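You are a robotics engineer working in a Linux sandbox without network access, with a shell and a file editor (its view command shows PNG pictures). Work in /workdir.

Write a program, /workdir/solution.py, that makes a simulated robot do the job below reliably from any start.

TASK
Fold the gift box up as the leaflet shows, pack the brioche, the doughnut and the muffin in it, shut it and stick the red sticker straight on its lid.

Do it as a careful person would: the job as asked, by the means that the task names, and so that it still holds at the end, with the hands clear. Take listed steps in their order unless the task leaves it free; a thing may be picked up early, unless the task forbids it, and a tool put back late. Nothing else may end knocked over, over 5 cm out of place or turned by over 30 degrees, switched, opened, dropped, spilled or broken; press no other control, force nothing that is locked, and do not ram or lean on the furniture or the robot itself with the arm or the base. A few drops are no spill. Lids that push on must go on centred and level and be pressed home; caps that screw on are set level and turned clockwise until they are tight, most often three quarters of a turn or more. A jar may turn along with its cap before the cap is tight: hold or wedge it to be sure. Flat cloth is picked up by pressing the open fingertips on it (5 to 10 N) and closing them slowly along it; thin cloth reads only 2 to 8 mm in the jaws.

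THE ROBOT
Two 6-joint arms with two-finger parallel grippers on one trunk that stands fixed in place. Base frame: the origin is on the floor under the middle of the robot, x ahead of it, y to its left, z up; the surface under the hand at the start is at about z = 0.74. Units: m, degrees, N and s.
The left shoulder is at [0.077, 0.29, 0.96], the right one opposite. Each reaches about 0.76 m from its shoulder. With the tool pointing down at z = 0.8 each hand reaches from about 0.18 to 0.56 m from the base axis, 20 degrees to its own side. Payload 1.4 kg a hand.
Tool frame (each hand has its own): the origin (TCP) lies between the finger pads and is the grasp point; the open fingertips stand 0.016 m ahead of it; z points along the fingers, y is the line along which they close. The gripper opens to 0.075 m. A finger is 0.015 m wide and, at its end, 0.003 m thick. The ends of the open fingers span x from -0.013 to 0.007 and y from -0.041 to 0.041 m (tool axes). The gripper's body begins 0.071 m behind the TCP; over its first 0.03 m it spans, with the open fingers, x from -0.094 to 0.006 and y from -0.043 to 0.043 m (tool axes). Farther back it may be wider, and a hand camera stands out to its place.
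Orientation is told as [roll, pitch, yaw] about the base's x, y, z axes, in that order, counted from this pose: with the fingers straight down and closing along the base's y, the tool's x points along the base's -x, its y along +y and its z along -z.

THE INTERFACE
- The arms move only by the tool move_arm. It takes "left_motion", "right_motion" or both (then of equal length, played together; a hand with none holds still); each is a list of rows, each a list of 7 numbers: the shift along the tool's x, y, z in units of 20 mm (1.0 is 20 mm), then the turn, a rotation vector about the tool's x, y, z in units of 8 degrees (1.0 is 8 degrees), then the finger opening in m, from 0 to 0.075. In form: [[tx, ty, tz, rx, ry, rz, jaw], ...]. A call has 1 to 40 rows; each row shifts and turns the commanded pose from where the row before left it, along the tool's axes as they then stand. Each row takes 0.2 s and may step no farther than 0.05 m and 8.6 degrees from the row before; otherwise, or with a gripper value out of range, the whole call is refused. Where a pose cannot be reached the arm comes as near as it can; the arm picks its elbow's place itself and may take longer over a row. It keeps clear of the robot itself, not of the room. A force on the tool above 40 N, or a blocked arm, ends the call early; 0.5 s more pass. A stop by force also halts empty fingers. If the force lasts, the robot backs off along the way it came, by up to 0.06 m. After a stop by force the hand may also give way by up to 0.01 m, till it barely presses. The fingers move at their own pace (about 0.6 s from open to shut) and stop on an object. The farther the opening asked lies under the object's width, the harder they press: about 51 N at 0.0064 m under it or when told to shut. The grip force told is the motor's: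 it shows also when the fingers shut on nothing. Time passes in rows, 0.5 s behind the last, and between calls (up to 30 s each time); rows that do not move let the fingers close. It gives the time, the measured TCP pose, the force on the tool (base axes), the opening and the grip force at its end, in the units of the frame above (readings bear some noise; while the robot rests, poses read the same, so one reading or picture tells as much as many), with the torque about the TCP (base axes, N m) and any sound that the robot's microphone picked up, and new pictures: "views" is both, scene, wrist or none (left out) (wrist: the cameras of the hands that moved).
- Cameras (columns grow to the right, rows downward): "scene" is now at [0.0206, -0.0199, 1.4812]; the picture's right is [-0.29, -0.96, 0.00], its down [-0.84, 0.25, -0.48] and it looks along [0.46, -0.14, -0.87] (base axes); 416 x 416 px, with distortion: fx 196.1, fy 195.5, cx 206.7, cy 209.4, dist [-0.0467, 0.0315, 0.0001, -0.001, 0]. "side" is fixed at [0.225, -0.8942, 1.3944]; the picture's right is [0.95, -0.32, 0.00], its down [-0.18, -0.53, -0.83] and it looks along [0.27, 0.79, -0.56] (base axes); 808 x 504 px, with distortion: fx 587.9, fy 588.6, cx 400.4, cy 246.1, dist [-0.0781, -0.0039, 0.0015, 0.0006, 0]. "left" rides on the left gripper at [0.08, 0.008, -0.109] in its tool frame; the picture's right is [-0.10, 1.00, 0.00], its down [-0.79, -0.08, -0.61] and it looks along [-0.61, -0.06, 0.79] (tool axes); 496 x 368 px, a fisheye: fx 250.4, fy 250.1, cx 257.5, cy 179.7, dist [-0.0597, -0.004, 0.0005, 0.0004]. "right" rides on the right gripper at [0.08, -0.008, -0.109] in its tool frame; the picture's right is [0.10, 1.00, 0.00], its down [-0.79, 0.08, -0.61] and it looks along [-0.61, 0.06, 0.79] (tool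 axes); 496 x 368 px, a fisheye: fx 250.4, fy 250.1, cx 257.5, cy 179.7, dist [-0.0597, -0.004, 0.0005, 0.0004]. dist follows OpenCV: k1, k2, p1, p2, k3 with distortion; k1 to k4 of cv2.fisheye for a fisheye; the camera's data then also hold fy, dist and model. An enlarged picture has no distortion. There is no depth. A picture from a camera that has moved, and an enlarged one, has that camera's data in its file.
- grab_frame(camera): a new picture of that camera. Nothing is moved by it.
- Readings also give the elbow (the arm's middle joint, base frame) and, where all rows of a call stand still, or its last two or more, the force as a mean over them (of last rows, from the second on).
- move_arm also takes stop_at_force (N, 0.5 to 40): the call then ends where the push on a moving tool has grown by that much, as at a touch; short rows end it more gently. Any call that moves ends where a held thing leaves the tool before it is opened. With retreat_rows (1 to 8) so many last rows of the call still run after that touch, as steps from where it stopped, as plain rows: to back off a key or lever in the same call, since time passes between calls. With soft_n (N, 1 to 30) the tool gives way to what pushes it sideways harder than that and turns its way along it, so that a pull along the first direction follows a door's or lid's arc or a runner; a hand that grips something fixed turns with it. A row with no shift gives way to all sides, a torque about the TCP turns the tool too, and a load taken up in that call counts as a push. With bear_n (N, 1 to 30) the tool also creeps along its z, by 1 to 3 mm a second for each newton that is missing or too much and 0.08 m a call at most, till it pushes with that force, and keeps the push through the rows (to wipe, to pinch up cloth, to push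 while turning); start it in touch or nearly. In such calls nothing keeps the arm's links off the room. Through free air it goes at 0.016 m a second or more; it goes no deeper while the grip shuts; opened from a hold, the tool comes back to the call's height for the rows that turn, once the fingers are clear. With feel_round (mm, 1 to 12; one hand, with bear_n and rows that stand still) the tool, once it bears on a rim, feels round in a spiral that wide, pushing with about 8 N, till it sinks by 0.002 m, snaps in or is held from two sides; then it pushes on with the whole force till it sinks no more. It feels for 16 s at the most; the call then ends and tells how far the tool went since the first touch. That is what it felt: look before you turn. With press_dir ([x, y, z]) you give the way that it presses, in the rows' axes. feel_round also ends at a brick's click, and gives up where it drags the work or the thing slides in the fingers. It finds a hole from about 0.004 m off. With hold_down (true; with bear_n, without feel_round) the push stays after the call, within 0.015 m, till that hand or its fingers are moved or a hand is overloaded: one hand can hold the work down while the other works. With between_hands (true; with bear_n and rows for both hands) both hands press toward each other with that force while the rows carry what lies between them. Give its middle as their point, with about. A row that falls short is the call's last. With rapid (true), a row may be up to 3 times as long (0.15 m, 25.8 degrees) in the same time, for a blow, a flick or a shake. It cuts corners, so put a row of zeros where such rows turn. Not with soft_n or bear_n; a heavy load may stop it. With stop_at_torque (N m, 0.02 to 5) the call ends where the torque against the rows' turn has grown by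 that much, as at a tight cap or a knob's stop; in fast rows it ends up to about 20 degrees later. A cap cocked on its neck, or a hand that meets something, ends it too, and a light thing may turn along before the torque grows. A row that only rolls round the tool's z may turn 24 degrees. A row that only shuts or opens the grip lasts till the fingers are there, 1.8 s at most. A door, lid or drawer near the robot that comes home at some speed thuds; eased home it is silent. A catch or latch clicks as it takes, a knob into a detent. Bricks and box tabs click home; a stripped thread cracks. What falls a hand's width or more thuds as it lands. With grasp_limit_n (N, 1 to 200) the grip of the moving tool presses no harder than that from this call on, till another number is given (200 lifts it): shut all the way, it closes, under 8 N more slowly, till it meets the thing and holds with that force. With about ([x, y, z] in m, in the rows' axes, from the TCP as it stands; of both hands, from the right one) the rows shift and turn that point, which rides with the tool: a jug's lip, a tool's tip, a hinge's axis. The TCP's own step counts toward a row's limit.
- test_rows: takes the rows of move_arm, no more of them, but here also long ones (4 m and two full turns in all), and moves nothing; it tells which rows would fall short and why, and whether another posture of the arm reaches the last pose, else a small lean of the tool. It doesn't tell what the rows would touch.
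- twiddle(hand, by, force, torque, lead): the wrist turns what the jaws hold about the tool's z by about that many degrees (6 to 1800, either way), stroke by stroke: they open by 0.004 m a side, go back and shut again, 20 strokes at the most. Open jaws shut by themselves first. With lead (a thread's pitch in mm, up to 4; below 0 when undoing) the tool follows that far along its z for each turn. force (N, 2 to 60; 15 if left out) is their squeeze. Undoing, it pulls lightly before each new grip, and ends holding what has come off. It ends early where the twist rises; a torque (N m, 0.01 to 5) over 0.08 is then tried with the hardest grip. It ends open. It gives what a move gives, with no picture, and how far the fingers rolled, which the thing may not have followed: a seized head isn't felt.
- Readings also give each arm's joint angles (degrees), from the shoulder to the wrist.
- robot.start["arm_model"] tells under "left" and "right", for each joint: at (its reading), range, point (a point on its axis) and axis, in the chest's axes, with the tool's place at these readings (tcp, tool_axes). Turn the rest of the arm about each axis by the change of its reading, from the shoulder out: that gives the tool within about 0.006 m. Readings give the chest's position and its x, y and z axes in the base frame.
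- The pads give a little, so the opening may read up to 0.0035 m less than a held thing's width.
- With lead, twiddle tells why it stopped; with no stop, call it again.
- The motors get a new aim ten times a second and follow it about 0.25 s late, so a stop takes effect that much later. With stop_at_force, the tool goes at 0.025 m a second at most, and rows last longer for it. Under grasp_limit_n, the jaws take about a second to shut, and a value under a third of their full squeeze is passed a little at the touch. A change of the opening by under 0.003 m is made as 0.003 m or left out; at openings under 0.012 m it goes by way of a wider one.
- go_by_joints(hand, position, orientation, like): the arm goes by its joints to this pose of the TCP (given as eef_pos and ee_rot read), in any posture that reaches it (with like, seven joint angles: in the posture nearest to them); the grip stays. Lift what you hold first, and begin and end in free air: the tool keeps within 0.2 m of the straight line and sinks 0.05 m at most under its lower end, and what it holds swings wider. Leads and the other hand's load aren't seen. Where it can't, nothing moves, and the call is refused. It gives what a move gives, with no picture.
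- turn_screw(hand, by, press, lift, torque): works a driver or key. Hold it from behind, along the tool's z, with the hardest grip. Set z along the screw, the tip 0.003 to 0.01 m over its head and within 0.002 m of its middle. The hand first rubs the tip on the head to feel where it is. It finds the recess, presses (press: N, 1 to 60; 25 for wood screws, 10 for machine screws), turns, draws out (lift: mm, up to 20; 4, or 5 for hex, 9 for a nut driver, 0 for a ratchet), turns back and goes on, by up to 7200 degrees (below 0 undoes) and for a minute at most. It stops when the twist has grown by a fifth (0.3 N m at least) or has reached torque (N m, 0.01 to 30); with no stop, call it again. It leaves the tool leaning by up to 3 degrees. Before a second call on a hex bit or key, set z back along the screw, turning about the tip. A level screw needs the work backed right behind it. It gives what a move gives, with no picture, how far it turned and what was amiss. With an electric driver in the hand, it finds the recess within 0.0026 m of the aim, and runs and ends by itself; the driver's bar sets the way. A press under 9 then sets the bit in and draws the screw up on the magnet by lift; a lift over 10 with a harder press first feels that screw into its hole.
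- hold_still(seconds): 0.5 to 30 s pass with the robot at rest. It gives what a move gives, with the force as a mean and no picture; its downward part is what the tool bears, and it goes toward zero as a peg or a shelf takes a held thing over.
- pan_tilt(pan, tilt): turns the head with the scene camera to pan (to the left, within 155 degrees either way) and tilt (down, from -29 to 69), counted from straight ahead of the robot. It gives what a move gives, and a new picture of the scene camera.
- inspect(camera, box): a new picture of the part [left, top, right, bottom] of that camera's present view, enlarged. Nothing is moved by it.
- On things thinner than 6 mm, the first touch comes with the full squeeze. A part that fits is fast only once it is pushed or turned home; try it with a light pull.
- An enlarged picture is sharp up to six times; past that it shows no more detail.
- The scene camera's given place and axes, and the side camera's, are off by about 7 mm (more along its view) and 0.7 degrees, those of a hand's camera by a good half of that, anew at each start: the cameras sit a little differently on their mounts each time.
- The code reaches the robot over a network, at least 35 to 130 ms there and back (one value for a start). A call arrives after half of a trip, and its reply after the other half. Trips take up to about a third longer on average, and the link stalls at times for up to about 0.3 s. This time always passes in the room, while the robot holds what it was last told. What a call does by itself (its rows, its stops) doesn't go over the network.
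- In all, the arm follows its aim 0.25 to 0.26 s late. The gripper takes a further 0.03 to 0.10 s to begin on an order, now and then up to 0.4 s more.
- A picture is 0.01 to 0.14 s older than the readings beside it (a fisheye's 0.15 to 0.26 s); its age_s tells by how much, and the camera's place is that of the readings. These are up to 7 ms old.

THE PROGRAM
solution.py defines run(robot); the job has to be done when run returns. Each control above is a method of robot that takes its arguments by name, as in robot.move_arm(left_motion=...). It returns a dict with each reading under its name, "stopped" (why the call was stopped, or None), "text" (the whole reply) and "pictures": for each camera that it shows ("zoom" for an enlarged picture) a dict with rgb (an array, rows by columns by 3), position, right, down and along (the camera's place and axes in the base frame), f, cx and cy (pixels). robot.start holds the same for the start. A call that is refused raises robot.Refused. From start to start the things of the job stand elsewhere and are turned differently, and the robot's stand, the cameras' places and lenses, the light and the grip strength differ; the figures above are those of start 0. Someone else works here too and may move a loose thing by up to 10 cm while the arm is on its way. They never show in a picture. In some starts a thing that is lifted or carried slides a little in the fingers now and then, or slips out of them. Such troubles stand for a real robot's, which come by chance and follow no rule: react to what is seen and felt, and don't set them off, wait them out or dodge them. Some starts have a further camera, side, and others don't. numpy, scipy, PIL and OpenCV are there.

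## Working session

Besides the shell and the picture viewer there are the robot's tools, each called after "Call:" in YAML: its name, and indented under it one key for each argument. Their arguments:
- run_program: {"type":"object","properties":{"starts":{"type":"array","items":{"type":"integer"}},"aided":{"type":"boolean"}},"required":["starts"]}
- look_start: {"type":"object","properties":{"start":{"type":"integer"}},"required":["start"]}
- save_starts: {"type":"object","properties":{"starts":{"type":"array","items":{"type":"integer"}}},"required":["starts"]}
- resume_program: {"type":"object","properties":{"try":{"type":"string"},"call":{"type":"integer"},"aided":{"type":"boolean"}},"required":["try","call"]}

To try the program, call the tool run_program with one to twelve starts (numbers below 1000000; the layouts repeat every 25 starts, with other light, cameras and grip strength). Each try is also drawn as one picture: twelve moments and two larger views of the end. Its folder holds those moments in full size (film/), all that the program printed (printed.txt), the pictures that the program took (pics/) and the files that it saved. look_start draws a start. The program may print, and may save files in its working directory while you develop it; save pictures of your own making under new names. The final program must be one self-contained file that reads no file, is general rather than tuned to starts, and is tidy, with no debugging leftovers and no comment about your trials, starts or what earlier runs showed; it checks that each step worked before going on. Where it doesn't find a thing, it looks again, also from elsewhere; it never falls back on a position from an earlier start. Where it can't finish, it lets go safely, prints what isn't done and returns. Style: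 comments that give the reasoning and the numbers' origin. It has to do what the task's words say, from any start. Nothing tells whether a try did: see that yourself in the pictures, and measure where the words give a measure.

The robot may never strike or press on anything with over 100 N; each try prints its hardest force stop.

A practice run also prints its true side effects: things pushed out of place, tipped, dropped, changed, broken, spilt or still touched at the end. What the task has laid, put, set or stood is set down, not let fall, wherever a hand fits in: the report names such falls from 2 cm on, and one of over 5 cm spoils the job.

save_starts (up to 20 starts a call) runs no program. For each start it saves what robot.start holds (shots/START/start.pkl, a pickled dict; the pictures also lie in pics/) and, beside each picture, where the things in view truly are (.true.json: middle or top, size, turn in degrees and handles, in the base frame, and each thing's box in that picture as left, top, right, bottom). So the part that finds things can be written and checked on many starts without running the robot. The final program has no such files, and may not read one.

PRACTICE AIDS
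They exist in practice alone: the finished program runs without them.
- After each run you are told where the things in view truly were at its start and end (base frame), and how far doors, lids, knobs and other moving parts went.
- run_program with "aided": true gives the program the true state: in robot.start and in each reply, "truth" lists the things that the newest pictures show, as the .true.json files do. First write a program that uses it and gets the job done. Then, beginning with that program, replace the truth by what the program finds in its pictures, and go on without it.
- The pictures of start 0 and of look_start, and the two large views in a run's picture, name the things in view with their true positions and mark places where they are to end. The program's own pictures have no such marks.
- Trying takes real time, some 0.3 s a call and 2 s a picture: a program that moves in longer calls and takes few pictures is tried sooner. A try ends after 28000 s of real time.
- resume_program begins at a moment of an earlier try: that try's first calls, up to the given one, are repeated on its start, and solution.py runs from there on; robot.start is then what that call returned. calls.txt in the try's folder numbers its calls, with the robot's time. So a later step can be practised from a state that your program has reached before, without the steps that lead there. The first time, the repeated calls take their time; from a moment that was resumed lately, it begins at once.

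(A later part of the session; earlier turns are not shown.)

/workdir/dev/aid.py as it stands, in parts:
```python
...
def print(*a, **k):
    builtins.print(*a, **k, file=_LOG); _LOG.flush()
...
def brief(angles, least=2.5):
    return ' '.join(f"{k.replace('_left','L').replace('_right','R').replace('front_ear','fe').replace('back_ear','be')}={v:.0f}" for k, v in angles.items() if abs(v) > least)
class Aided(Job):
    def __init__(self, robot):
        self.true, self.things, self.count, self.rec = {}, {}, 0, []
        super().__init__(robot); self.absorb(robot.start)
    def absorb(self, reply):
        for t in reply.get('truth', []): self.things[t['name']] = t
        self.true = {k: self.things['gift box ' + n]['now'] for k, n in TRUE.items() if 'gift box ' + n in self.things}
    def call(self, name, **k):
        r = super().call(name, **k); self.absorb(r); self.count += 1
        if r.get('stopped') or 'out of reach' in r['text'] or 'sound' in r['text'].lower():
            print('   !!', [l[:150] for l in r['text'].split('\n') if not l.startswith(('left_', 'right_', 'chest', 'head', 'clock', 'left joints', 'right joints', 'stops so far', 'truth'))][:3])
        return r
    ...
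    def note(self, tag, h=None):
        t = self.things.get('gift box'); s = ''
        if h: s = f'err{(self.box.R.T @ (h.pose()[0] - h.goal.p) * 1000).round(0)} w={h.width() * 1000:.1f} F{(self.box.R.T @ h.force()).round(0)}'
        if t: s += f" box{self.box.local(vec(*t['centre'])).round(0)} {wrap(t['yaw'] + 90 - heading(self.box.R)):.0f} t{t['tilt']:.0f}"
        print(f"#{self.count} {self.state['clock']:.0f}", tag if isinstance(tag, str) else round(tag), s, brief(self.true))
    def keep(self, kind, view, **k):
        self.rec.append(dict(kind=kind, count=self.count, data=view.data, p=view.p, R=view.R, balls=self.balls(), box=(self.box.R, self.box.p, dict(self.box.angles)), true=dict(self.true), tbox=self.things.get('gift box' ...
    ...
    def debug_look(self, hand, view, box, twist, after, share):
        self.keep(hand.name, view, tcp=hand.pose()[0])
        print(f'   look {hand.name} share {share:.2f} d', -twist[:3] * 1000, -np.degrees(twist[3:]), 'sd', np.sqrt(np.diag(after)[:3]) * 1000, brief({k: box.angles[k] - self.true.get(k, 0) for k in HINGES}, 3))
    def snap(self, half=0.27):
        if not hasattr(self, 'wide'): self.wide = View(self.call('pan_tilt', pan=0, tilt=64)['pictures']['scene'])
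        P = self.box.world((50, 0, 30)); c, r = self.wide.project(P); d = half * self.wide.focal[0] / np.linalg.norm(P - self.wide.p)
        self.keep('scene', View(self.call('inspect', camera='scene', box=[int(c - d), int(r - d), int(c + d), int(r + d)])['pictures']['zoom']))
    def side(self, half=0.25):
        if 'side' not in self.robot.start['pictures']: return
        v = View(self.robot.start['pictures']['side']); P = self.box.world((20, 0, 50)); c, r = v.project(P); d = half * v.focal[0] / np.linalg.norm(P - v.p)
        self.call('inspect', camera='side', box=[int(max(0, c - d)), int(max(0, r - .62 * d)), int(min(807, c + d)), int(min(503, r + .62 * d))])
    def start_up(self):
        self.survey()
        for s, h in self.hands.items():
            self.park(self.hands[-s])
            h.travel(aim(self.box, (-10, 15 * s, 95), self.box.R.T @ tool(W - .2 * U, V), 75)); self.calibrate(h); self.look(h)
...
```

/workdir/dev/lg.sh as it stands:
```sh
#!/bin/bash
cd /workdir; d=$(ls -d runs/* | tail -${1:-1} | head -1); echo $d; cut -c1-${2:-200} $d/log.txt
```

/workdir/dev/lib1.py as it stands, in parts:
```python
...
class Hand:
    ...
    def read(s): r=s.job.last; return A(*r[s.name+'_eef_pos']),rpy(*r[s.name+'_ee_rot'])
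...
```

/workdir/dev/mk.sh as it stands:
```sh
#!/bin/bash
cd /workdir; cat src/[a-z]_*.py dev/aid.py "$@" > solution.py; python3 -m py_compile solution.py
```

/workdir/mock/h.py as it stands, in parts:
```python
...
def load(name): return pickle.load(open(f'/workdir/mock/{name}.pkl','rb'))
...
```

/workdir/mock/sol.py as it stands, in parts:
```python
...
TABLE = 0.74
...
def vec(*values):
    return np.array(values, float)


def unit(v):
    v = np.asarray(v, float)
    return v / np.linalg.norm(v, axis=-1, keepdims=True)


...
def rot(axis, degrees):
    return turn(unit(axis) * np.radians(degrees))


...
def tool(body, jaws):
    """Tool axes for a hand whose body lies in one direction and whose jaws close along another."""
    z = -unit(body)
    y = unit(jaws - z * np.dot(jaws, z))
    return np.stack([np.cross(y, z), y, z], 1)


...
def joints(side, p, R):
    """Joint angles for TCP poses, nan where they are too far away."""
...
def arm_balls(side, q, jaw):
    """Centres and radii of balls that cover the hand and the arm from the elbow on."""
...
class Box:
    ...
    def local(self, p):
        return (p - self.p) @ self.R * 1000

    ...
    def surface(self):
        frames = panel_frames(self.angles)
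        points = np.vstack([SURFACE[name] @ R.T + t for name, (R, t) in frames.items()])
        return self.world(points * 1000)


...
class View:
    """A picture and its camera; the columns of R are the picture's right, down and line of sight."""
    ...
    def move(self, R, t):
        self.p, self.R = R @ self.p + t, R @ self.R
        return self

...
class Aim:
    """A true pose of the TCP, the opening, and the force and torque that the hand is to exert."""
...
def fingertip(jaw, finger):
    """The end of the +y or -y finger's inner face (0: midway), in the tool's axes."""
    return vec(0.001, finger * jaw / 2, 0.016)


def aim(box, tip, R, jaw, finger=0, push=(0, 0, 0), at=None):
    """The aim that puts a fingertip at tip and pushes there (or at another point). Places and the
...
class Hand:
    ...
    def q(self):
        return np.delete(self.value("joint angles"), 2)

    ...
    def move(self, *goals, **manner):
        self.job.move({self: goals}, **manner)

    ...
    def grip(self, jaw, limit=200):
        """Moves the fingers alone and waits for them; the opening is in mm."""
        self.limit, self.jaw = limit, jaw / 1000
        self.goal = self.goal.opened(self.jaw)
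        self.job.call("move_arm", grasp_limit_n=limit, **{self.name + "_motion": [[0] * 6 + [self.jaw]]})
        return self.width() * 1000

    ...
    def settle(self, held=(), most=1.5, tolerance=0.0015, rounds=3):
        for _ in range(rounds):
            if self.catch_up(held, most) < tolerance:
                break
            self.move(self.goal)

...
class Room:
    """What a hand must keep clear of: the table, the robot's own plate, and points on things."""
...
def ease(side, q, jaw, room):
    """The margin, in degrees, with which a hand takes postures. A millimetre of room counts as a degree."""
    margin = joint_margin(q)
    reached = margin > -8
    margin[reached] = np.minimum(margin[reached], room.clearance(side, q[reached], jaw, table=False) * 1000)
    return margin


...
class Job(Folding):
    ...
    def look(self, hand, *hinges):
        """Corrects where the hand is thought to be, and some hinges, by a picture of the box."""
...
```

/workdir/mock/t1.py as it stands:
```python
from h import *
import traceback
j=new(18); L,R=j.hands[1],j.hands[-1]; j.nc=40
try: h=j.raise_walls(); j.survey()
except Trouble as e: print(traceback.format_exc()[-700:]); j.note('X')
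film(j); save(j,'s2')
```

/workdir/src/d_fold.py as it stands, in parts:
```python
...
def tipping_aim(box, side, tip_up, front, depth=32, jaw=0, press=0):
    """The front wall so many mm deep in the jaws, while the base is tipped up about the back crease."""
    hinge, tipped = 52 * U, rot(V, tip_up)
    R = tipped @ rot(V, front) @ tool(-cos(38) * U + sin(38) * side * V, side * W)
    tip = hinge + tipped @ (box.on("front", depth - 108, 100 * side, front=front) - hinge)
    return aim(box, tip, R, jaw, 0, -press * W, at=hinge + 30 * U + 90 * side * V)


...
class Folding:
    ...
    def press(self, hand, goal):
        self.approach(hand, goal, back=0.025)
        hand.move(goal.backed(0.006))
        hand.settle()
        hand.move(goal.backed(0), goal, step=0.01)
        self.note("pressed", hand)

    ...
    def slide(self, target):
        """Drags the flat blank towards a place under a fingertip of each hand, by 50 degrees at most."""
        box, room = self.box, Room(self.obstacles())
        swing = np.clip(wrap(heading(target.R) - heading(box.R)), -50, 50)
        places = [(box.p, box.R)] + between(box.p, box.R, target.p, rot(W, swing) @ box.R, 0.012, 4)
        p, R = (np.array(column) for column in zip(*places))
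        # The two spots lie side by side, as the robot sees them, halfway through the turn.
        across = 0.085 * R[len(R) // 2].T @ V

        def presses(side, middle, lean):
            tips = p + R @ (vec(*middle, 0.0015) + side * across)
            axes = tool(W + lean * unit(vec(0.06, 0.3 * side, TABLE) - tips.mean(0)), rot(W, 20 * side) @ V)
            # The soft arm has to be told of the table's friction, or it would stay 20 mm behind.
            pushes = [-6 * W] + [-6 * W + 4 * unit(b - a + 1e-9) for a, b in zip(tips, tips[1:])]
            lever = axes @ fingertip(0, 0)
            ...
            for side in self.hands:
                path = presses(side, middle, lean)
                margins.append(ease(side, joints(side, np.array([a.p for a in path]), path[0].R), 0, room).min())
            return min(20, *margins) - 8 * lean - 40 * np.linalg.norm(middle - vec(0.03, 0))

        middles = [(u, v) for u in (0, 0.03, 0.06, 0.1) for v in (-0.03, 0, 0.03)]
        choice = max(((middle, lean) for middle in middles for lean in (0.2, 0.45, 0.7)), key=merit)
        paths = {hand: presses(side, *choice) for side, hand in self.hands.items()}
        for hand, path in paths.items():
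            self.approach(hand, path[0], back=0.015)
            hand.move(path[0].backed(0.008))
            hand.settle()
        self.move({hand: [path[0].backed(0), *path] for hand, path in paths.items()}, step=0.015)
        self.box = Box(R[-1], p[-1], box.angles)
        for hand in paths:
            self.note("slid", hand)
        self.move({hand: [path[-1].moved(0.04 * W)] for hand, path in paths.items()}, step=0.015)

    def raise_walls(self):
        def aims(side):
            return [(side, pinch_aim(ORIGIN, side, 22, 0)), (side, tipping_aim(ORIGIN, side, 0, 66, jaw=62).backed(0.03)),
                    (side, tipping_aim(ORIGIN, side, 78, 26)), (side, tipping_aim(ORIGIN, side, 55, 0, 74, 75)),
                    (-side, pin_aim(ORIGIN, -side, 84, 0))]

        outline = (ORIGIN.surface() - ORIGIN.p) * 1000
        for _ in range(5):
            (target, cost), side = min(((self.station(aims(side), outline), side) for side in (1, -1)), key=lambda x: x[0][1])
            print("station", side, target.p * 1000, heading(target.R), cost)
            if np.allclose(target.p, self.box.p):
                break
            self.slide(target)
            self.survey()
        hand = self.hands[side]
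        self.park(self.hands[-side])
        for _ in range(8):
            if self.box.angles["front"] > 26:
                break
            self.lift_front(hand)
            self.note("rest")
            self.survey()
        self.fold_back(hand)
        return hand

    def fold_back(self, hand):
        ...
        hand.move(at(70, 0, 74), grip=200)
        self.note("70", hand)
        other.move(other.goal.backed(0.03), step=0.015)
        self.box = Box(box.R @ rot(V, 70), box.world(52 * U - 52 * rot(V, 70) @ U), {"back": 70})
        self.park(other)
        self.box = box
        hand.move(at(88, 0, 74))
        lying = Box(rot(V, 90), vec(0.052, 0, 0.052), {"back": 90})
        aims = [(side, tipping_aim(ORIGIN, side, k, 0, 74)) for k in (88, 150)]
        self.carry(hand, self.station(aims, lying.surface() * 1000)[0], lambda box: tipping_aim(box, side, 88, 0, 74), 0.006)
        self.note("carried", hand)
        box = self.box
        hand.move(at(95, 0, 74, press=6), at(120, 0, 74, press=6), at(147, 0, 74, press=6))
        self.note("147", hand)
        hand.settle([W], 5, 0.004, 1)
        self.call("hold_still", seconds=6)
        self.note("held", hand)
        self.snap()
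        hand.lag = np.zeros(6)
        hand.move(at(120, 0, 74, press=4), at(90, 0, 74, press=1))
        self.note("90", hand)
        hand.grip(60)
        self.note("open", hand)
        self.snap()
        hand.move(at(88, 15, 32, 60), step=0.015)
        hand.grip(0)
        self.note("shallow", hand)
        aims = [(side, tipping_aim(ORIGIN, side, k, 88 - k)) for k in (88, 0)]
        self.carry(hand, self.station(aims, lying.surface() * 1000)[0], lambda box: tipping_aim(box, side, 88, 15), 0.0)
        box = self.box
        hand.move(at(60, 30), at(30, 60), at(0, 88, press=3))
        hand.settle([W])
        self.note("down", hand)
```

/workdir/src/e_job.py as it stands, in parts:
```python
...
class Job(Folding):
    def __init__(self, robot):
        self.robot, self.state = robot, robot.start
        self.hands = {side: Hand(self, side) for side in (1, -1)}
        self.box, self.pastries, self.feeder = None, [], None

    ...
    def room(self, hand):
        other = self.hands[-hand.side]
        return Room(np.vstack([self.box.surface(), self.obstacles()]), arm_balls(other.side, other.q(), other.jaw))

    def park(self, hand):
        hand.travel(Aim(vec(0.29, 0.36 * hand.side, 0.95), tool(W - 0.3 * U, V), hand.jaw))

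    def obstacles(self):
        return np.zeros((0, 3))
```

```bash
cd /workdir; dev/lg.sh 1 170 | head -70
```

```text
runs/026_start18
   look left share 0.94 d [-1.1  0.2 -1. ] [-0.6 -0.3  1.1] sd [0.9 1.1 0.9] 
   look right share 0.94 d [-3.5  0.5  1.5] [ 1.7  0.1 -1.7] sd [0.8 1.5 1. ] 
station 1 [350. -80. 740.] 7.499999999999999 5.305591473672423
   look left share 0.84 d [ 1.4 -0.7  2.4] [-0.2  0.7  0.2] sd [0.5 0.7 1. ] front=-8
   look right share 0.86 d [1.5 1.3 4.3] [-0.2 -0.9  0.1] sd [0.5 1.3 1.2] 
#19 26 slid err[-7.  1.  2.] w=0.0 F[-5.  3.  7.] box[-4. -5.  1.] 22 t0 
#19 26 slid err[13.  3.  4.] w=0.0 F[ 4. -1.  6.] box[-4. -5.  1.] 22 t0 
station 1 [350. -80. 740.] 7.499999999999999 5.311503844523697
   look left share 0.78 d [-1.3 -0.6 -1.2] [ 0.3 -0.5  0.3] sd [0.5 0.7 1. ] 
   look right share 0.91 d [-1.6 -0.3 -1.4] [0.3 0.3 0.2] sd [0.5 1.4 1.3] 
#31 40 slid err[-3. -1.  1.] w=0.0 F[-4.  3.  5.] box[-9. -6.  1.] 18 t0 
#31 40 slid err[7. 1. 3.] w=0.0 F[ 3. -1.  9.] box[-9. -6.  1.] 18 t0 
station 1 [350. -80. 740.] 7.499999999999999 5.203358684494934
   look left share 0.81 d [0.9 0.2 0.5] [ 0.1 -0.1 -0.5] sd [0.5 0.8 1. ] 
   look right share 0.90 d [-1.9 -0.6 -0.6] [ 0.1  0.1 -0.3] sd [0.4 1.3 1.3] 
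#43 54 slid err[-4. -1.  1.] w=0.0 F[-4.  2.  5.] box[-12.  -6.   1.] 16 t0 
#43 54 slid err[3. 1. 3.] w=0.0 F[4. 0. 7.] box[-12.  -6.   1.] 16 t0 
station 1 [350. -80. 740.] 7.499999999999999 5.137904554216943
   look left share 0.76 d [-0.8  0.1 -0.7] [ 0.1 -0.1  0.4] sd [0.5 0.7 1. ] 
   look right share 0.90 d [1.1 0.1 0.6] [-0.1  0.2  0.3] sd [0.4 1.3 1.3] 
#54 67 slid err[-6.  2.  1.] w=0.0 F[-5.  1.  6.] box[-12.  -5.   1.] 14 t0 
#54 67 slid err[1. 1. 3.] w=0.0 F[ 4. -1.  9.] box[-12.  -5.   1.] 14 t0 
station 1 [350. -80. 740.] 7.499999999999999 5.052659707922842
   look left share 0.72 d [0.4 0.6 0.1] [-0.1  0.1 -0. ] sd [0.5 0.8 1.1] 
   look right share 0.90 d [1.3 0.8 0.5] [ 0.2 -0.1  0.1] sd [0.4 1.2 1.1] 
#67 82 slid err[4. 1. 1.] w=0.0 F[-5.  3.  5.] box[-12.  -5.   1.] 12 t0 
#67 82 slid err[-1.  1.  3.] w=0.0 F[ 3. -1.  8.] box[-12.  -5.   1.] 12 t0 
   look left share 0.70 d [-0.1 -1.6 -2.8] [ 0.1 -0.3  0.2] sd [0.6 0.9 1.4] 
   look left share 0.73 d [-2.6 -0.4  0.1] [-0.1 -0.3 -0.3] sd [0.5 1.1 2. ] 
#78 100 shut err[-1.  3. -2.] w=68.4 F[-2.  0. 24.] box[0. 0. 1.] 0 t0 
#79 102 rolled err[ 5.  1. -5.] w=48.0 F[ 0.  2. 22.] box[-1. -1.  1.] 0 t0 
#80 104 rest  box[-1.  0.  1.] 0 t0 
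   look left share 0.69 d [ 1.6  0.7 -0.6] [ 0.1 -0.2  0.4] sd [0.7 0.9 1.4] 
   look left share 0.73 d [ 0.  -0.3 -0.3] [0.1 0.1 0. ] sd [0.5 1.  1.9] 
#89 116 shut err[ 1.  2. -3.] w=68.4 F[-1.  1. 23.] box[-0. -1.  1.] 0 t0 
#90 118 rolled err[ 0.  1. -3.] w=66.6 F[-1.  1. 21.] box[-0. -1.  1.] 0 t0 front=29
#91 120 rest  box[-1. -1.  1.] 0 t0 front=9
   look left share 0.68 d [ 0.3 -0.2 -0.1] [ 0.2  0.  -0.3] sd [0.7 0.9 1.3] 
   look left share 0.73 d [-0.2 -0.2  0.1] [-0.2 -0.   0.2] sd [0.5 1.  1.8] 
#99 131 shut err[-1.  5. -2.] w=66.8 F[-0. -0. 24.] box[0. 0. 1.] 0 t0 front=9
#100 133 rolled err[-2.  3. -3.] w=59.6 F[-1.  1. 22.] box[ 2. -1.  1.] 0 t0 front=37
#102 138 rest  box[ 4. -0.  1.] -1 t0 front=14
   look left share 0.70 d [-1.7  0.4  0.2] [ 0.1  0.  -0.7] sd [0.7 0.9 1.3] 
   look left share 0.69 d [2.  3.  2.3] [ 0.6  0.1 -0.6] sd [0.4 0.9 0.8] 
#112 151 shut err[-1.  6. -0.] w=67.4 F[ 1.  2. 25.] box[0. 0. 1.] 0 t0 front=15
#113 153 rolled err[-2.  4. -1.] w=57.6 F[-2.  1. 18.] box[ 3. -1.  1.] 0 t0 front=42
#115 157 rest  box[3. 0. 1.] 0 t0 front=19
   look left share 0.71 d [-0.5  0.3  2.4] [ 0.7  0.2 -0.1] sd [0.6 0.8 0.7] outerR=3
   look left share 0.71 d [-0.   1.5 -0.7] [ 0.3 -0.1 -0.1] sd [0.4 0.9 0.7] 
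#124 169 shut err[0. 5. 1.] w=67.2 F[-1.  1. 25.] box[-0. -1.  1.] 0 t0 front=23
#125 171 rolled err[-1.  4. -0.] w=54.4 F[-1.  2. 21.] box[ 1. -0.  1.] 0 t0 front=60
#127 176 rest  box[ 9. -1.  1.] 0 t0 front=29
   look right share 0.92 d [ 3.4 -3.9  0.5] [ 0.  -0.6 -0.4] sd [0.6 0.3 1.3] front=3
#135 185 pressed err[ 1. -3.  4.] w=0.0 F[-3. -2. 17.] box[1. 2. 1.] 0 t0 front=29
   !! ['left hand out of reach, approached as far as the arm can: row 2 (row 2: the arm would meet the other arm; short by 0.009 m and 0.0 degrees)']
ach(hand, start)
    ~~~~~~~~~~~~~^^^^^^^^^^^^^
  File "solution.py", line 712, in approach
    hand.travel(goal.backed(back))
    ~~~~~~~~~~~^^^^^^^^^^^^^^^^^^^
  File "solution.py", line 617, in travel
    self.move(*goals, goal, step=0.048, degrees=8.4)
    ~~~~~~~~~^^^^^^^^^^^^^^^^^^^^^^^^^^^^^^^^^^^^^^^
  File "solution.py", line 547, in move
    self.job.move({self: goals}, **manner)
    ~~~~~~~~~~~~~^^^^^^^^^^^^^^^^^^^^^^^^^
  File "solution.py", line 917, in move
    raise Trouble(f"an arm stopped: {reply['stopped'] or 'out of reach'}")
<run_path>.Trouble: an arm stopped: out of reach
```

View /workdir/runs/026_start18/film.png

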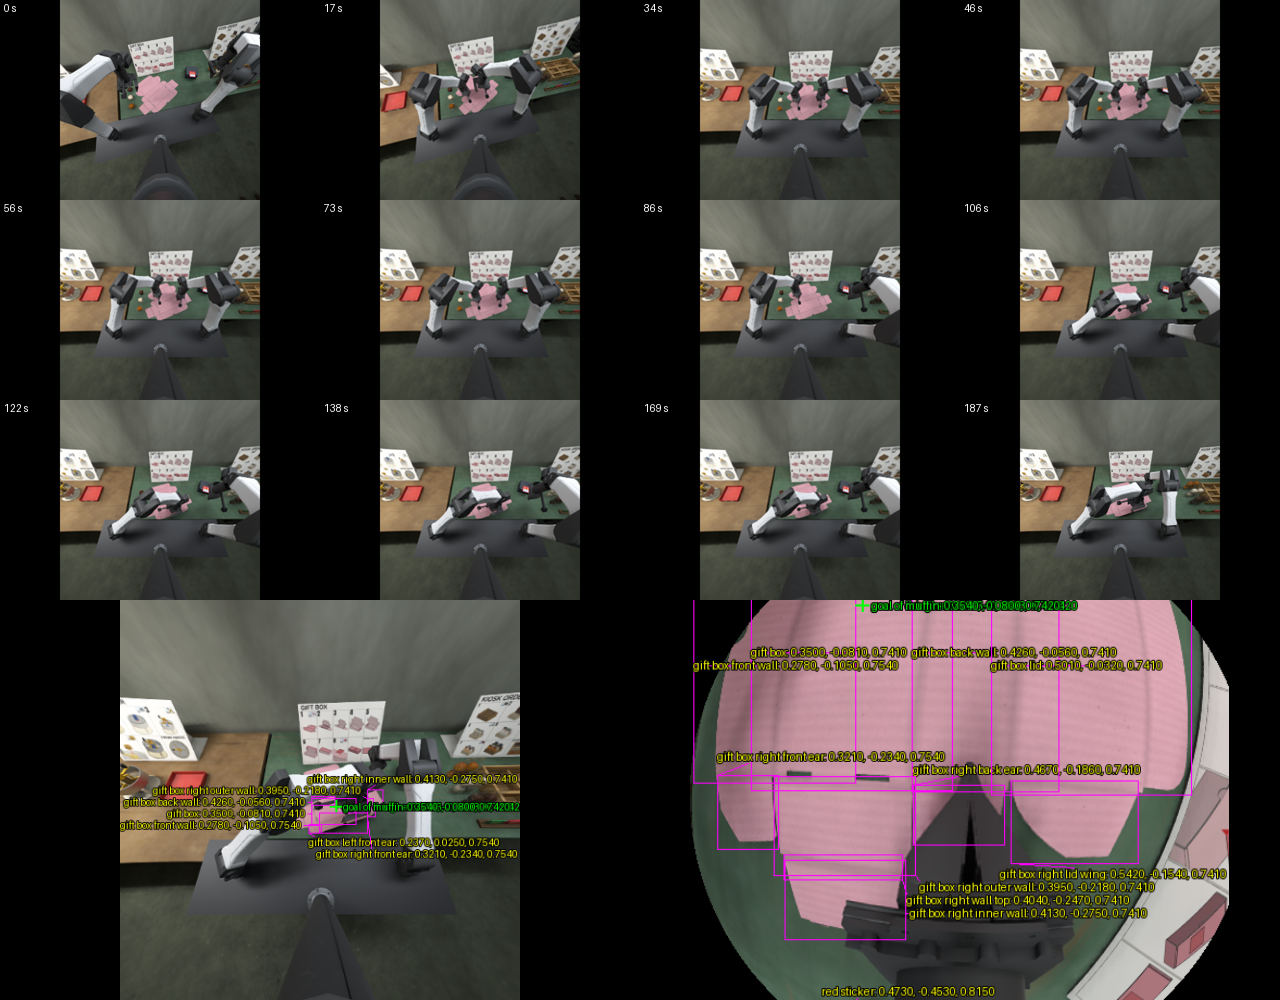

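```bash
cd /workdir && python3 - <<'E'
s=open('/workdir/src/d_fold.py').read()
a=s.index("        # The two spots lie side by side"); b=s.index("        for hand, path in paths.items():\n            self.approach")
s=s[:a]+'''
        def presses(side, spot, lean):
            tips = p + R @ vec(*spot, 1.5) / 1000
            axes = tool(W + lean * unit(vec(0.06, 0.3 * side, TABLE) - tips.mean(0)), rot(W, 20 * side) @ V)
            # The soft arm has to be told of the table's friction, or it would stay 20 mm behind.
            pushes = [-6 * W] + [-6 * W + 4 * unit(b - a + 1e-9) for a, b in zip(tips, tips[1:])]
            lever = axes @ fingertip(0, 0)
            path = [Aim(tip - lever, axes, 0, np.r_[push, np.cross(lever, push)]) for tip, push in zip(tips, pushes)]
            return path, min(15, ease(side, joints(side, tips - lever, axes), 0, room).min()) - 8 * lean

        def merit(pair):
            (left, left_ease), (right, right_ease) = pair
            apart = min(a.p[1] - b.p[1] for a, b in zip(left, right))
            return min(left_ease, right_ease, (apart - 0.19) * 300) + 10 * np.linalg.norm(left[0].p - right[0].p)

        # A big panel would spread the push to its corners, where the table's friction has more lever.
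        spots = [(u, k * v) for u, v in ((-78, 135), (78, 135), (0, 145), (0, 203), (165, 128)) for k in (1, -1)]
        options = [[presses(side, spot, lean) for spot in spots for lean in (0.15, 0.4, 0.7)] for side in self.hands]
        best = max(((left, right) for left in options[0] for right in options[1]), key=merit)
        paths = {hand: path for hand, (path, _) in zip(self.hands.values(), best)}
        print("spots", [box.local(path[0].p) for path in paths.values()], merit(best))
'''+s[b:]
s=s.replace("        self.fold_back(hand)\n        return hand","        self.park(hand)\n        return hand")
open('/workdir/src/d_fold.py','w').write(s)
s=open('/workdir/src/e_job.py').read()
s=s.replace("""        return Room(np.vstack([self.box.surface(), self.obstacles()]), arm_balls(other.side, other.q(), other.jaw))""","""        centres, radii = arm_balls(other.side, other.q(), other.jaw)
        # The robot refuses to bring its arms within some 15 mm of each other.
        return Room(np.vstack([self.box.surface(), self.obstacles()]), (centres, radii + 0.015))""")
open('/workdir/src/e_job.py','w').write(s)
s=open('/workdir/dev/aid.py').read()
s=s.replace("    def start_up(self):","""    def check(self, tag=''):
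        d = {k: v for k, v in self.__dict__.items() if k not in ('robot', 'hands', 'rec', 'box', 'wide')}
        d['state'] = {k: v for k, v in self.state.items() if k != 'pictures'}
        pack = lambda v: ('@' + type(v).__name__, v.__dict__) if isinstance(v, (Aim, Box, View)) else v
        d['box'], d['wide'] = pack(self.box), pack(self.__dict__.get('wide'))
        hands = {s: {k: pack(v) for k, v in h.__dict__.items() if k != 'job'} for s, h in self.hands.items()}
        pickle.dump((d, hands), open(f'ck_{self.count}.pkl', 'wb')); print('CHECKPOINT', self.count, tag)
    def restore(self, run, count):
        def unpack(v):
            if isinstance(v, tuple) and len(v) == 2 and isinstance(v[0], str) and v[0][0] == '@':
                o = object.__new__(globals()[v[0][1:]]); o.__dict__.update(v[1]); return o
            return v
        d, hands = pickle.load(open(f'/workdir/runs/{run}/ck_{count}.pkl', 'rb'))
        self.__dict__.update({k: unpack(v) for k, v in d.items() if v is not None})
        for s, h in hands.items(): self.hands[s].__dict__.update({k: unpack(v) for k, v in h.items()})
    def start_up(self):""")
s=s.replace("""        print(f'   look {hand.name}""","""        if share < .55 or np.abs(twist[:3]).max() > .006: print(f'   look {hand.name}""")
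s=s.replace("""        if 'side' not in self.robot.start['pictures']: return
        v = View(self.robot.start['pictures']['side']);""","""        v = View(self.side_camera);""")
s=s.replace("super().__init__(robot); self.absorb(robot.start)","""super().__init__(robot); self.absorb(robot.start)
        if 'side' in robot.start.get('pictures', {}): self.side_camera = robot.start['pictures']['side']""")
s=s.replace("[-600:]","[-450:]")
open('/workdir/dev/aid.py','w').write(s)
E
cat > dev/e18.py <<'E'
def experiment(j, L, R):
    j.start_up()
    h = j.raise_walls(); j.check('ladder')
    j.fold_back(h); j.side(); j.snap(); j.note('end'); j.check('back')
E
dev/mk.sh dev/e18.py; cd mock;  sed -i 's/h=j.raise_walls(); j.survey()/h=j.raise_walls(); j.fold_back(h); j.survey()/' t1.py; python3 t1.py | cut -c1-130 | grep -v "^[0-9]* \(shut err.*2[4567]\.\]\|rolled\)" | (head -8; tail -2)
```

```text
station 1 [350. -80. 740.] 7.499999999999999 5.305587033887726
spots [array([164.7, 129.8,  17.4]), array([  -1.5, -202.7,   17.5])] 17.517811868140257
10 slid err[20. -9.  1.] w=-2 F[-9.  7.  5.] box [13. -4.  0.] [-0. -0. -3.]  | Lfp0|wingL:17 innerR|Rfm0:13 innerR|Rfp0
10 slid err[-2. -1.  1.] w=-2 F[9. 1. 9.] box [13. -4.  0.] [-0. -0. -3.]  | 
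station 1 [355.7 -82.5 740. ] 1.5500498636346567 0.9191022819830084
26 rest  box [-2.  0. -0.] [ 0. -0.  0.] front=9 | base|Lfp0:22
39 rest  box [ 4.  1. -0.] [ 0. -0. -0.] front=19 | base|Lfp0:22
51 rest  box [ 5.  1. -0.] [-0. -0. -0.] front=26 | base|Lfp0:19 front|Lfp0:2
```

Call:
run_program:
  starts: [18]
  aided: true

```text
start 18: the program ran to its end; ended at 271 s after 169 calls; force stops 0; side effects: gift box front is still touched; gift box left front ear is still touched; picture: runs/027_start18/film.png
truly, at the start (base frame, m): gift box middle [0.347, -0.084, 0.741], turned -59.0 degrees; brioche middle [0.295, 0.195, 0.757]; gift box inside top [0.35, -0.082, 0.742], turned -59.0 degrees; doughnut middle [0.386, 0.196, 0.758]; muffin middle [0.475, 0.192, 0.758]; red sticker middle [0.473, -0.453, 0.815], turned -110.0 degrees; gift box left back ear middle [0.343, 0.073, 0.741], turned to 0.0 degrees (shut 90.0, open 0.0); gift box left inner wall middle [0.241, 0.09, 0.741], turned to 0.0 degrees (shut 90.0, open 0.0); gift box left wall top middle [0.256, 0.065, 0.741], turned to 0.0 degrees (shut 90.0, open 0.0); cocoa bun packet middle [0.355, -0.74, 0.819], turned -90.0 degrees; gift box left outer wall middle [0.272, 0.039, 0.741], turned to 0.0 degrees (shut 90.0, open 0.0); gift box left lid wing middle [0.417, 0.108, 0.741], turned to 0.0 degrees (shut 90.0, open 0.0); label feeder middle [0.518, -0.469, 0.777], turned -110.0 degrees; sugared bun packet middle [0.445, -0.74, 0.819], turned -85.0 degrees; gift box left front ear middle [0.209, -0.009, 0.741], turned to -0.0 degrees (shut 90.0, open 0.0); gift box back wall middle [0.415, -0.043, 0.741], turned to -0.0 degrees (shut 90.0, open 0.0)
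truly, at the end (base frame, m): gift box middle [0.354, -0.095, 0.741], turned -61.0 degrees; brioche middle [0.295, 0.195, 0.757]; gift box inside top [0.358, -0.093, 0.742], turned -61.0 degrees; doughnut middle [0.386, 0.196, 0.758]; muffin middle [0.475, 0.192, 0.758]; red sticker middle [0.473, -0.453, 0.815], turned -110.0 degrees; gift box left front ear middle [0.242, -0.002, 0.767], turned to -0.8 degrees (shut 90.0, open 0.0); gift box left outer wall middle [0.284, 0.031, 0.741], turned to 0.8 degrees (shut 90.0, open 0.0); gift box left wall top middle [0.269, 0.057, 0.742], turned to -0.3 degrees (shut 90.0, open 0.0); gift box front wall middle [0.308, -0.12, 0.769], turned to 89.1 degrees (shut 90.0, open 0.0); gift box left inner wall middle [0.255, 0.083, 0.742], turned to -0.1 degrees (shut 90.0, open 0.0); gift box left back ear middle [0.342, 0.054, 0.766], turned to 0.1 degrees (shut 90.0, open 0.0); gift box left lid wing middle [0.371, 0.061, 0.842], turned to 1.3 degrees (shut 90.0, open 0.0); gift box back wall middle [0.409, -0.064, 0.767], turned to 68.7 degrees (shut 90.0, open 0.0); gift box lid middle [0.433, -0.051, 0.841], turned to 0.3 degrees (shut 90.0, open 0.0); gift box right front ear middle [0.375, -0.239, 0.767], turned to 1.0 degrees (shut 90.0, open 0.0)
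truly, parts that move: gift box left back ear turns from 90 (shut) to 0 (open) degrees: 0 at the start, -0.8 to 1.4 on the way, 0.1 at the end; gift box left inner wall turns from 90 (shut) to 0 (open) degrees: 0 at the start, -0.1 to 0 on the way, -0.1 at the end; gift box left wall top turns from 90 (shut) to 0 (open) degrees: 0 at the start, -0.3 to 0 on the way, -0.3 at the end; gift box left outer wall turns from 90 (shut) to 0 (open) degrees: 0 at the start, -3.9 to 1.1 on the way, 0.8 at the end; gift box left lid wing turns from 90 (shut) to 0 (open) degrees: 0 at the start, 0 to 1.4 on the way, 1.3 at the end; gift box left front ear turns from 90 (shut) to 0 (open) degrees: -0 at the start, -1.7 to 2.4 on the way, -0.8 at the end; gift box back wall turns from 90 (shut) to 0 (open) degrees: -0 at the start, -0 to 141.6 on the way, 68.7 at the end; gift box right front ear turns from 90 (shut) to 0 (open) degrees: -0 at the start, -0 to 1.2 on the way, 1 at the end
```

```bash
cd /workdir; dev/lg.sh 1 150 | grep -v " shut err.*w=6" | head -70
```

```text
runs/027_start18
station 1 [350. -80. 740.] 7.499999999999999 5.305591473672423
spots [array([164.7, 129.8,  17.4]), array([  -1.5, -202.7,   17.5])] 17.51781186801603
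#20 27 slid err[ 8. -7.  0.] w=0.0 F[-2.  1.  4.] box[-4. -1.  1.] 6 t0 
#20 27 slid err[-2.  1.  1.] w=0.0 F[5. 0. 7.] box[-4. -1.  1.] 6 t0 
station 1 [350. -80. 740.] 7.499999999999999 4.565240690551864
spots [array([ -0.6, 204.9,  17.4]), array([  -1.5, -203.2,   17.5])] 17.88061915791588
#32 41 slid err[-1.  3.  2.] w=0.0 F[-4.  1.  6.] box[-0. -1.  1.] 2 t0 
#32 41 slid err[2. 1. 2.] w=0.0 F[ 3. -1.  9.] box[-0. -1.  1.] 2 t0 
station 1 [350. -81. 740.] 9.0 1.5376290386721208
#43 63 rolled err[ 6.  1. -6.] w=39.6 F[ 1.  1. 19.] box[-2. -1.  1.] 0 t0 front=3
#44 65 rest  box[-1.  0.  1.] 0 t0 front=3
#53 78 rolled err[-2.  1. -2.] w=63.6 F[-1.  1. 23.] box[-1. -1.  1.] 0 t0 front=30
#54 80 rest  box[0. 0. 1.] 0 t0 front=9
#63 93 rolled err[-3.  2. -3.] w=57.6 F[-0.  2. 23.] box[ 1. -1.  1.] 0 t0 front=38
#65 98 rest  box[ 2. -0.  1.] 0 t0 front=16
#74 111 rolled err[-7.  2. -8.] w=52.8 F[-3.  2. 19.] box[ 4. -1.  1.] 0 t0 front=42
#76 116 rest  box[ 4. -1.  1.] 0 t0 front=19
#85 129 rolled err[-7.  3. -7.] w=55.2 F[-3.  2. 21.] box[ 2. -0.  1.] 0 t0 front=47
#87 134 rest  box[ 4. -1.  1.] 0 t0 front=21
#97 149 rolled err[-7.  2. -8.] w=52.0 F[ 0. -2. 20.] box[ 4. -1.  1.] 0 t0 front=47
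#99 154 rest  box[ 4. -2.  1.] 0 t0 front=23
#108 167 rolled err[ -9.   6. -10.] w=55.6 F[-3.  2. 20.] box[ 1. -0.  1.] 0 t0 front=54
#110 172 rest  box[ 6. -2.  1.] -1 t0 front=25
   look left share 0.62 d [4.2 1.2 7.7] [ 0.4  0.4 -0.2] sd [0.4 1.1 0.7] front=3
#119 188 rolled err[ 11.   4. -10.] w=16.4 F[ 1. -1. 21.] box[-1. -1.  1.] 1 t0 front=108
#121 192 rest  box[ 5. -7.  1.] 0 t0 front=62
CHECKPOINT 123 ladder
#129 205 pressed err[ 0. -3.  3.] w=0.0 F[-1. -2. 16.] box[0. 1. 1.] 0 t0 front=62
#133 212 open err[ 1. -1.  0.] w=62.6 F[ 0. -0.  1.] box[0. 1. 1.] 0 t0 front=62
#135 214 grasped err[ 1. -1. -1.] w=1.6 F[0. 0. 0.] box[0. 1. 1.] 0 t0 front=66
#140 224 first err[-1.  2.  1.] w=1.4 F[-1.  3. -0.] box[40.  3. 53.] -2 t70 front=36 back=69
#143 227 open err[ 0.  0. -1.] w=75.0 F[ 1. -1. -1.] box[13.  4. 30.] -1 t34 front=49 back=34
#146 229 deep err[ 0.  1. -1.] w=75.0 F[-0. -0. -0.] box[13.  4. 30.] -1 t34 front=49 back=34
#148 235 shut err[ 0. -1.  1.] w=1.8 F[0. 1. 1.] box[25.  6. 41.] -3 t50 front=8 back=50
#149 236 70 err[ 3. -0.  4.] w=1.8 F[-1. -1.  0.] box[37.  5. 48.] -3 t65 front=6 back=65
carried to [330. -80. 740.] 29.999999999999996
#153 246 carried err[ 6. -8.  9.] w=1.8 F[-0.  2.  2.] box[57. -2. 57.] -2 t83 front=5 back=82
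#154 248 147 err[ 15. -10.   9.] w=1.6 F[ 1. -2.  8.] box[100.  -2.  36.] -3 t145 back=142 lid=4 outerL=-4
#156 256 held err[ 3. -2.  8.] w=1.6 F[ 3. -1.  8.] box[85.  7. 35.] -4 t148 back=142 lid=6 outerL=-4
#158 258 90 err[-5. -5.  8.] w=1.6 F[-0.  1.  3.] box[36.  2. 53.] -3 t95 back=95
#159 259 open err[-2.  3. -0.] w=60.2 F[-1.  0.  0.] box[25.  3. 53.] -3 t82 front=16 back=82
#162 262 shallow err[-2.  1. -2.] w=1.2 F[ 1.  0. -0.] box[48.  5. 54.] -1 t85 front=19 back=84
carried to [360. -95. 740.] 29.999999999999996
#167 271 down err[-2.  1. -2.] w=1.2 F[0. 1. 1.] box[-5.  3.  1.] -1 t0 front=89 back=69
#169 271 end  box[-5.  3.  1.] -1 t0 front=89 back=69
CHECKPOINT 169 back
```

```bash
cd /workdir
python3 - <<'E'
s=open('/workdir/src/d_fold.py').read()
s=s.replace("for k in (88, 150)]","for k in (88, 160)]").replace("at(120, 0, 74, press=6), at(147, 0, 74, press=6))","at(120, 0, 74, press=6), at(140, 0, 74, press=8), at(158, 0, 74, press=9))")
s=s.replace('''        hand.move(at(60, 30), at(30, 60), at(0, 88, press=3))
''','''        self.note("carried", hand)
        for k in (78, 68, 55, 40, 20, 0):
            hand.move(at(k, 88 - k, press=2), step=0.01)
            self.note(k, hand)
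''')
open('/workdir/src/d_fold.py','w').write(s)
s=open('/workdir/dev/aid.py').read()
s=s.replace("s, brief(self.true))\n","s, brief(self.true)); self.check(None)\n").replace("print('CHECKPOINT', self.count, tag)","tag is None or print('CHECKPOINT', self.count, tag)")
open('/workdir/dev/aid.py','w').write(s)
E
cat > dev/e19.py <<'E'
def experiment(j, L, R):
    j.restore('027_start18', 123)
    j.fold_back(L); j.side(); j.snap(); j.note('end')
    box = j.box
    j.press(R, aim(box, (-5, -70, 1.5), tool(W - .25 * V - .1 * U, U), 0, 0, -12 * W))
    at = lambda f, jaw=0: tipping_aim(box, 1, 0, f, jaw=jaw)
    L.move(at(100), at(112)); L.settle(); j.call('hold_still', seconds=4); j.note('fwd', L)
    L.move(at(90), at(68)); L.grip(60); j.note('rest')
    for k in (0, 5, 10, 15, 22):
        r = j.true['front']
        L.move(at(r, 60)); L.move(at(r), step=.002, grip=200); L.grip(0); L.move(at(r - k)); L.settle(); j.note(f'rev{k}', L)
        L.move(at(r - k / 2)); L.grip(60); j.note('rest')
E
dev/mk.sh dev/e19.py
```

```text
(no output)
```

Call:
resume_program:
  try: "027_start18"
  call: 123
  aided: true

```text
start 18: the program ran to its end; ended at 280 s after 51 calls; force stops 0; side effects: gift box front is still touched; gift box left front ear is still touched; picture: runs/028_start18/film.png
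truly, at the start (base frame, m): gift box middle [0.347, -0.084, 0.741], turned -59.0 degrees; brioche middle [0.295, 0.195, 0.757]; gift box inside top [0.35, -0.082, 0.742], turned -59.0 degrees; doughnut middle [0.386, 0.196, 0.758]; muffin middle [0.475, 0.192, 0.758]; red sticker middle [0.473, -0.453, 0.815], turned -110.0 degrees; gift box left back ear middle [0.343, 0.073, 0.741], turned to 0.0 degrees (shut 90.0, open 0.0); gift box left inner wall middle [0.241, 0.09, 0.741], turned to 0.0 degrees (shut 90.0, open 0.0); gift box left wall top middle [0.256, 0.065, 0.741], turned to 0.0 degrees (shut 90.0, open 0.0); cocoa bun packet middle [0.355, -0.74, 0.819], turned -90.0 degrees; gift box left outer wall middle [0.272, 0.039, 0.741], turned to 0.0 degrees (shut 90.0, open 0.0); gift box left lid wing middle [0.417, 0.108, 0.741], turned to 0.0 degrees (shut 90.0, open 0.0); label feeder middle [0.518, -0.469, 0.777], turned -110.0 degrees; sugared bun packet middle [0.445, -0.74, 0.819], turned -85.0 degrees; gift box left front ear middle [0.209, -0.009, 0.741], turned to -0.0 degrees (shut 90.0, open 0.0); gift box back wall middle [0.415, -0.043, 0.741], turned to -0.0 degrees (shut 90.0, open 0.0)
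truly, at the end (base frame, m): gift box middle [0.363, -0.175, 0.742], turned -60.0 degrees; brioche middle [0.295, 0.195, 0.757]; gift box inside top [0.367, -0.173, 0.743], turned -60.0 degrees; doughnut middle [0.386, 0.196, 0.758]; muffin middle [0.475, 0.192, 0.758]; red sticker middle [0.473, -0.453, 0.815], turned -110.0 degrees; gift box left front ear middle [0.25, -0.083, 0.77], turned to 0.7 degrees (shut 90.0, open 0.0); gift box left outer wall middle [0.291, -0.05, 0.744], turned to -0.5 degrees (shut 90.0, open 0.0); gift box right front ear middle [0.386, -0.319, 0.767], turned to 1.0 degrees (shut 90.0, open 0.0); gift box right outer wall middle [0.435, -0.299, 0.741], turned to 0.8 degrees (shut 90.0, open 0.0); gift box left wall top middle [0.276, -0.024, 0.744], turned to -0.4 degrees (shut 90.0, open 0.0); gift box front wall middle [0.318, -0.201, 0.77], turned to 88.9 degrees (shut 90.0, open 0.0); gift box right back ear middle [0.484, -0.262, 0.766], turned to 0.6 degrees (shut 90.0, open 0.0); gift box left inner wall middle [0.261, 0.002, 0.744], turned to -0.2 degrees (shut 90.0, open 0.0); gift box back wall middle [0.417, -0.144, 0.769], turned to 69.8 degrees (shut 90.0, open 0.0); gift box right wall top middle [0.451, -0.326, 0.741], turned to -0.1 degrees (shut 90.0, open 0.0)
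truly, parts that move: gift box left back ear turns from 90 (shut) to 0 (open) degrees: 0 at the start, -4.6 to 1.4 on the way, 0.1 at the end; gift box left inner wall turns from 90 (shut) to 0 (open) degrees: 0 at the start, -0.2 to 0 on the way, -0.2 at the end; gift box left wall top turns from 90 (shut) to 0 (open) degrees: 0 at the start, -0.4 to 0 on the way, -0.4 at the end; gift box left outer wall turns from 90 (shut) to 0 (open) degrees: 0 at the start, -2.9 to 2.1 on the way, -0.5 at the end; gift box left lid wing turns from 90 (shut) to 0 (open) degrees: 0 at the start, 0 to 1.4 on the way, 1.4 at the end; gift box left front ear turns from 90 (shut) to 0 (open) degrees: -0 at the start, -2 to 2.5 on the way, 0.7 at the end; gift box back wall turns from 90 (shut) to 0 (open) degrees: -0 at the start, -0 to 144.6 on the way, 69.8 at the end; gift box right front ear turns from 90 (shut) to 0 (open) degrees: -0 at the start, -0 to 1 on the way, 1 at the end
```

```bash
cd /workdir; dev/lg.sh 1 130 | tail -n +7 | head -50
```

```text
#146 229 deep err[ 0.  1. -1.] w=75.0 F[-0.  1.  0.] box[12.  4. 29.] -1 t33 front=49 back=33
#148 235 shut err[ 1.  3. -0.] w=2.0 F[-2.  3.  5.] box[25.  7. 40.] -3 t49 front=8 back=49
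#149 236 70 err[2. 2. 4.] w=1.8 F[-0.  0. -0.] box[37.  6. 48.] -3 t64 front=6 back=64
carried to [ 380. -170.  740.] 45.00000000000001
#153 246 carried err[ 6. -6.  9.] w=1.8 F[1. 1. 5.] box[62. -3. 56.] -2 t82 front=6 back=81
#154 250 147 err[ 16. -14.  12.] w=1.6 F[ 4. -1. 14.] box[107.  -7.  36.] -2 t158 front=-3 back=144 lid=14 beL=-3 outerL=-3
#156 257 held err[ 3. -6. 12.] w=1.6 F[ 3. -3. 13.] box[91.  3. 35.] -4 t159 front=-3 back=145 lid=14 beL=-5
#158 260 90 err[ -7. -11.  10.] w=1.4 F[-1. -0.  1.] box[37. -6. 53.] -3 t93 back=93
#159 261 open err[-1.  1.  1.] w=60.0 F[ 0. -0.  0.] box[30. -6. 53.] -3 t85 front=15 back=85
#162 264 shallow err[-1.  1.  1.] w=1.2 F[-0.  0. -0.] box[47. -6. 55.] -2 t89 front=15 back=88
carried to [ 360. -170.  740.] 29.999999999999996
#163 268 carried err[-0.  3.  0.] w=1.2 F[-0.  0.  1.] box[52. -4. 55.] -1 t84 front=19 back=84
#164 270 78 err[-2.  1. -3.] w=1.2 F[-0. -0.  2.] box[42. -6. 51.] -2 t70 front=20 back=71
#165 271 68 err[-0.  2. -2.] w=1.2 F[ 1. -1.  1.] box[34. -5. 49.] -1 t63 front=26 back=70
#166 272 55 err[-0.  3.  0.] w=1.2 F[0. 0. 2.] box[23. -4. 44.] 0 t54 front=36 back=70
#167 273 40 err[-1.  3.  0.] w=1.2 F[0. 1. 0.] box[13. -4. 35.] 0 t39 front=51 back=70
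#168 275 20 err[-1.  3.  0.] w=1.2 F[-1.  0.  1.] box[ 4. -3. 19.] 0 t19 front=71 back=70
#169 276 0 err[-1.  1.  3.] w=1.2 F[0. 0. 2.] box[ 0. -6.  3.] 0 t1 front=88 back=70
#170 277 down err[-1.  1.  2.] w=1.2 F[-0.  0.  2.] box[ 0. -6.  2.] 0 t1 front=89 back=70
#172 277 end  box[ 0. -6.  2.] 0 t1 front=89 back=70
   look right share 0.08 d [-7.2  8.9 -9.2] [0.8 0.8 0.5] sd [0.8 1.3 1.9] front=-27 back=-72 lid=-3
^^^^^^^^^^^^^^^^^^^^^^^^^^^^^^^^^^^^^^^^^^^^^^^^^^^^^^^^
  File "solution.py", line 716, in press
    self.approach(hand, goal, back=0.025)
    ~~~~~~~~~~~~~^^^^^^^^^^^^^^^^^^^^^^^^
  File "solution.py", line 713, in approach
    self.look(hand, *hinges)
    ~~~~~~~~~^^^^^^^^^^^^^^^
  File "solution.py", line 969, in look
    raise Trouble(f"the {hand.name} camera does not find the box")
<run_path>.Trouble: the right camera does not find the box

#174 280 X  box[ 0. -6.  2.] 0 t1 front=89 back=70
```

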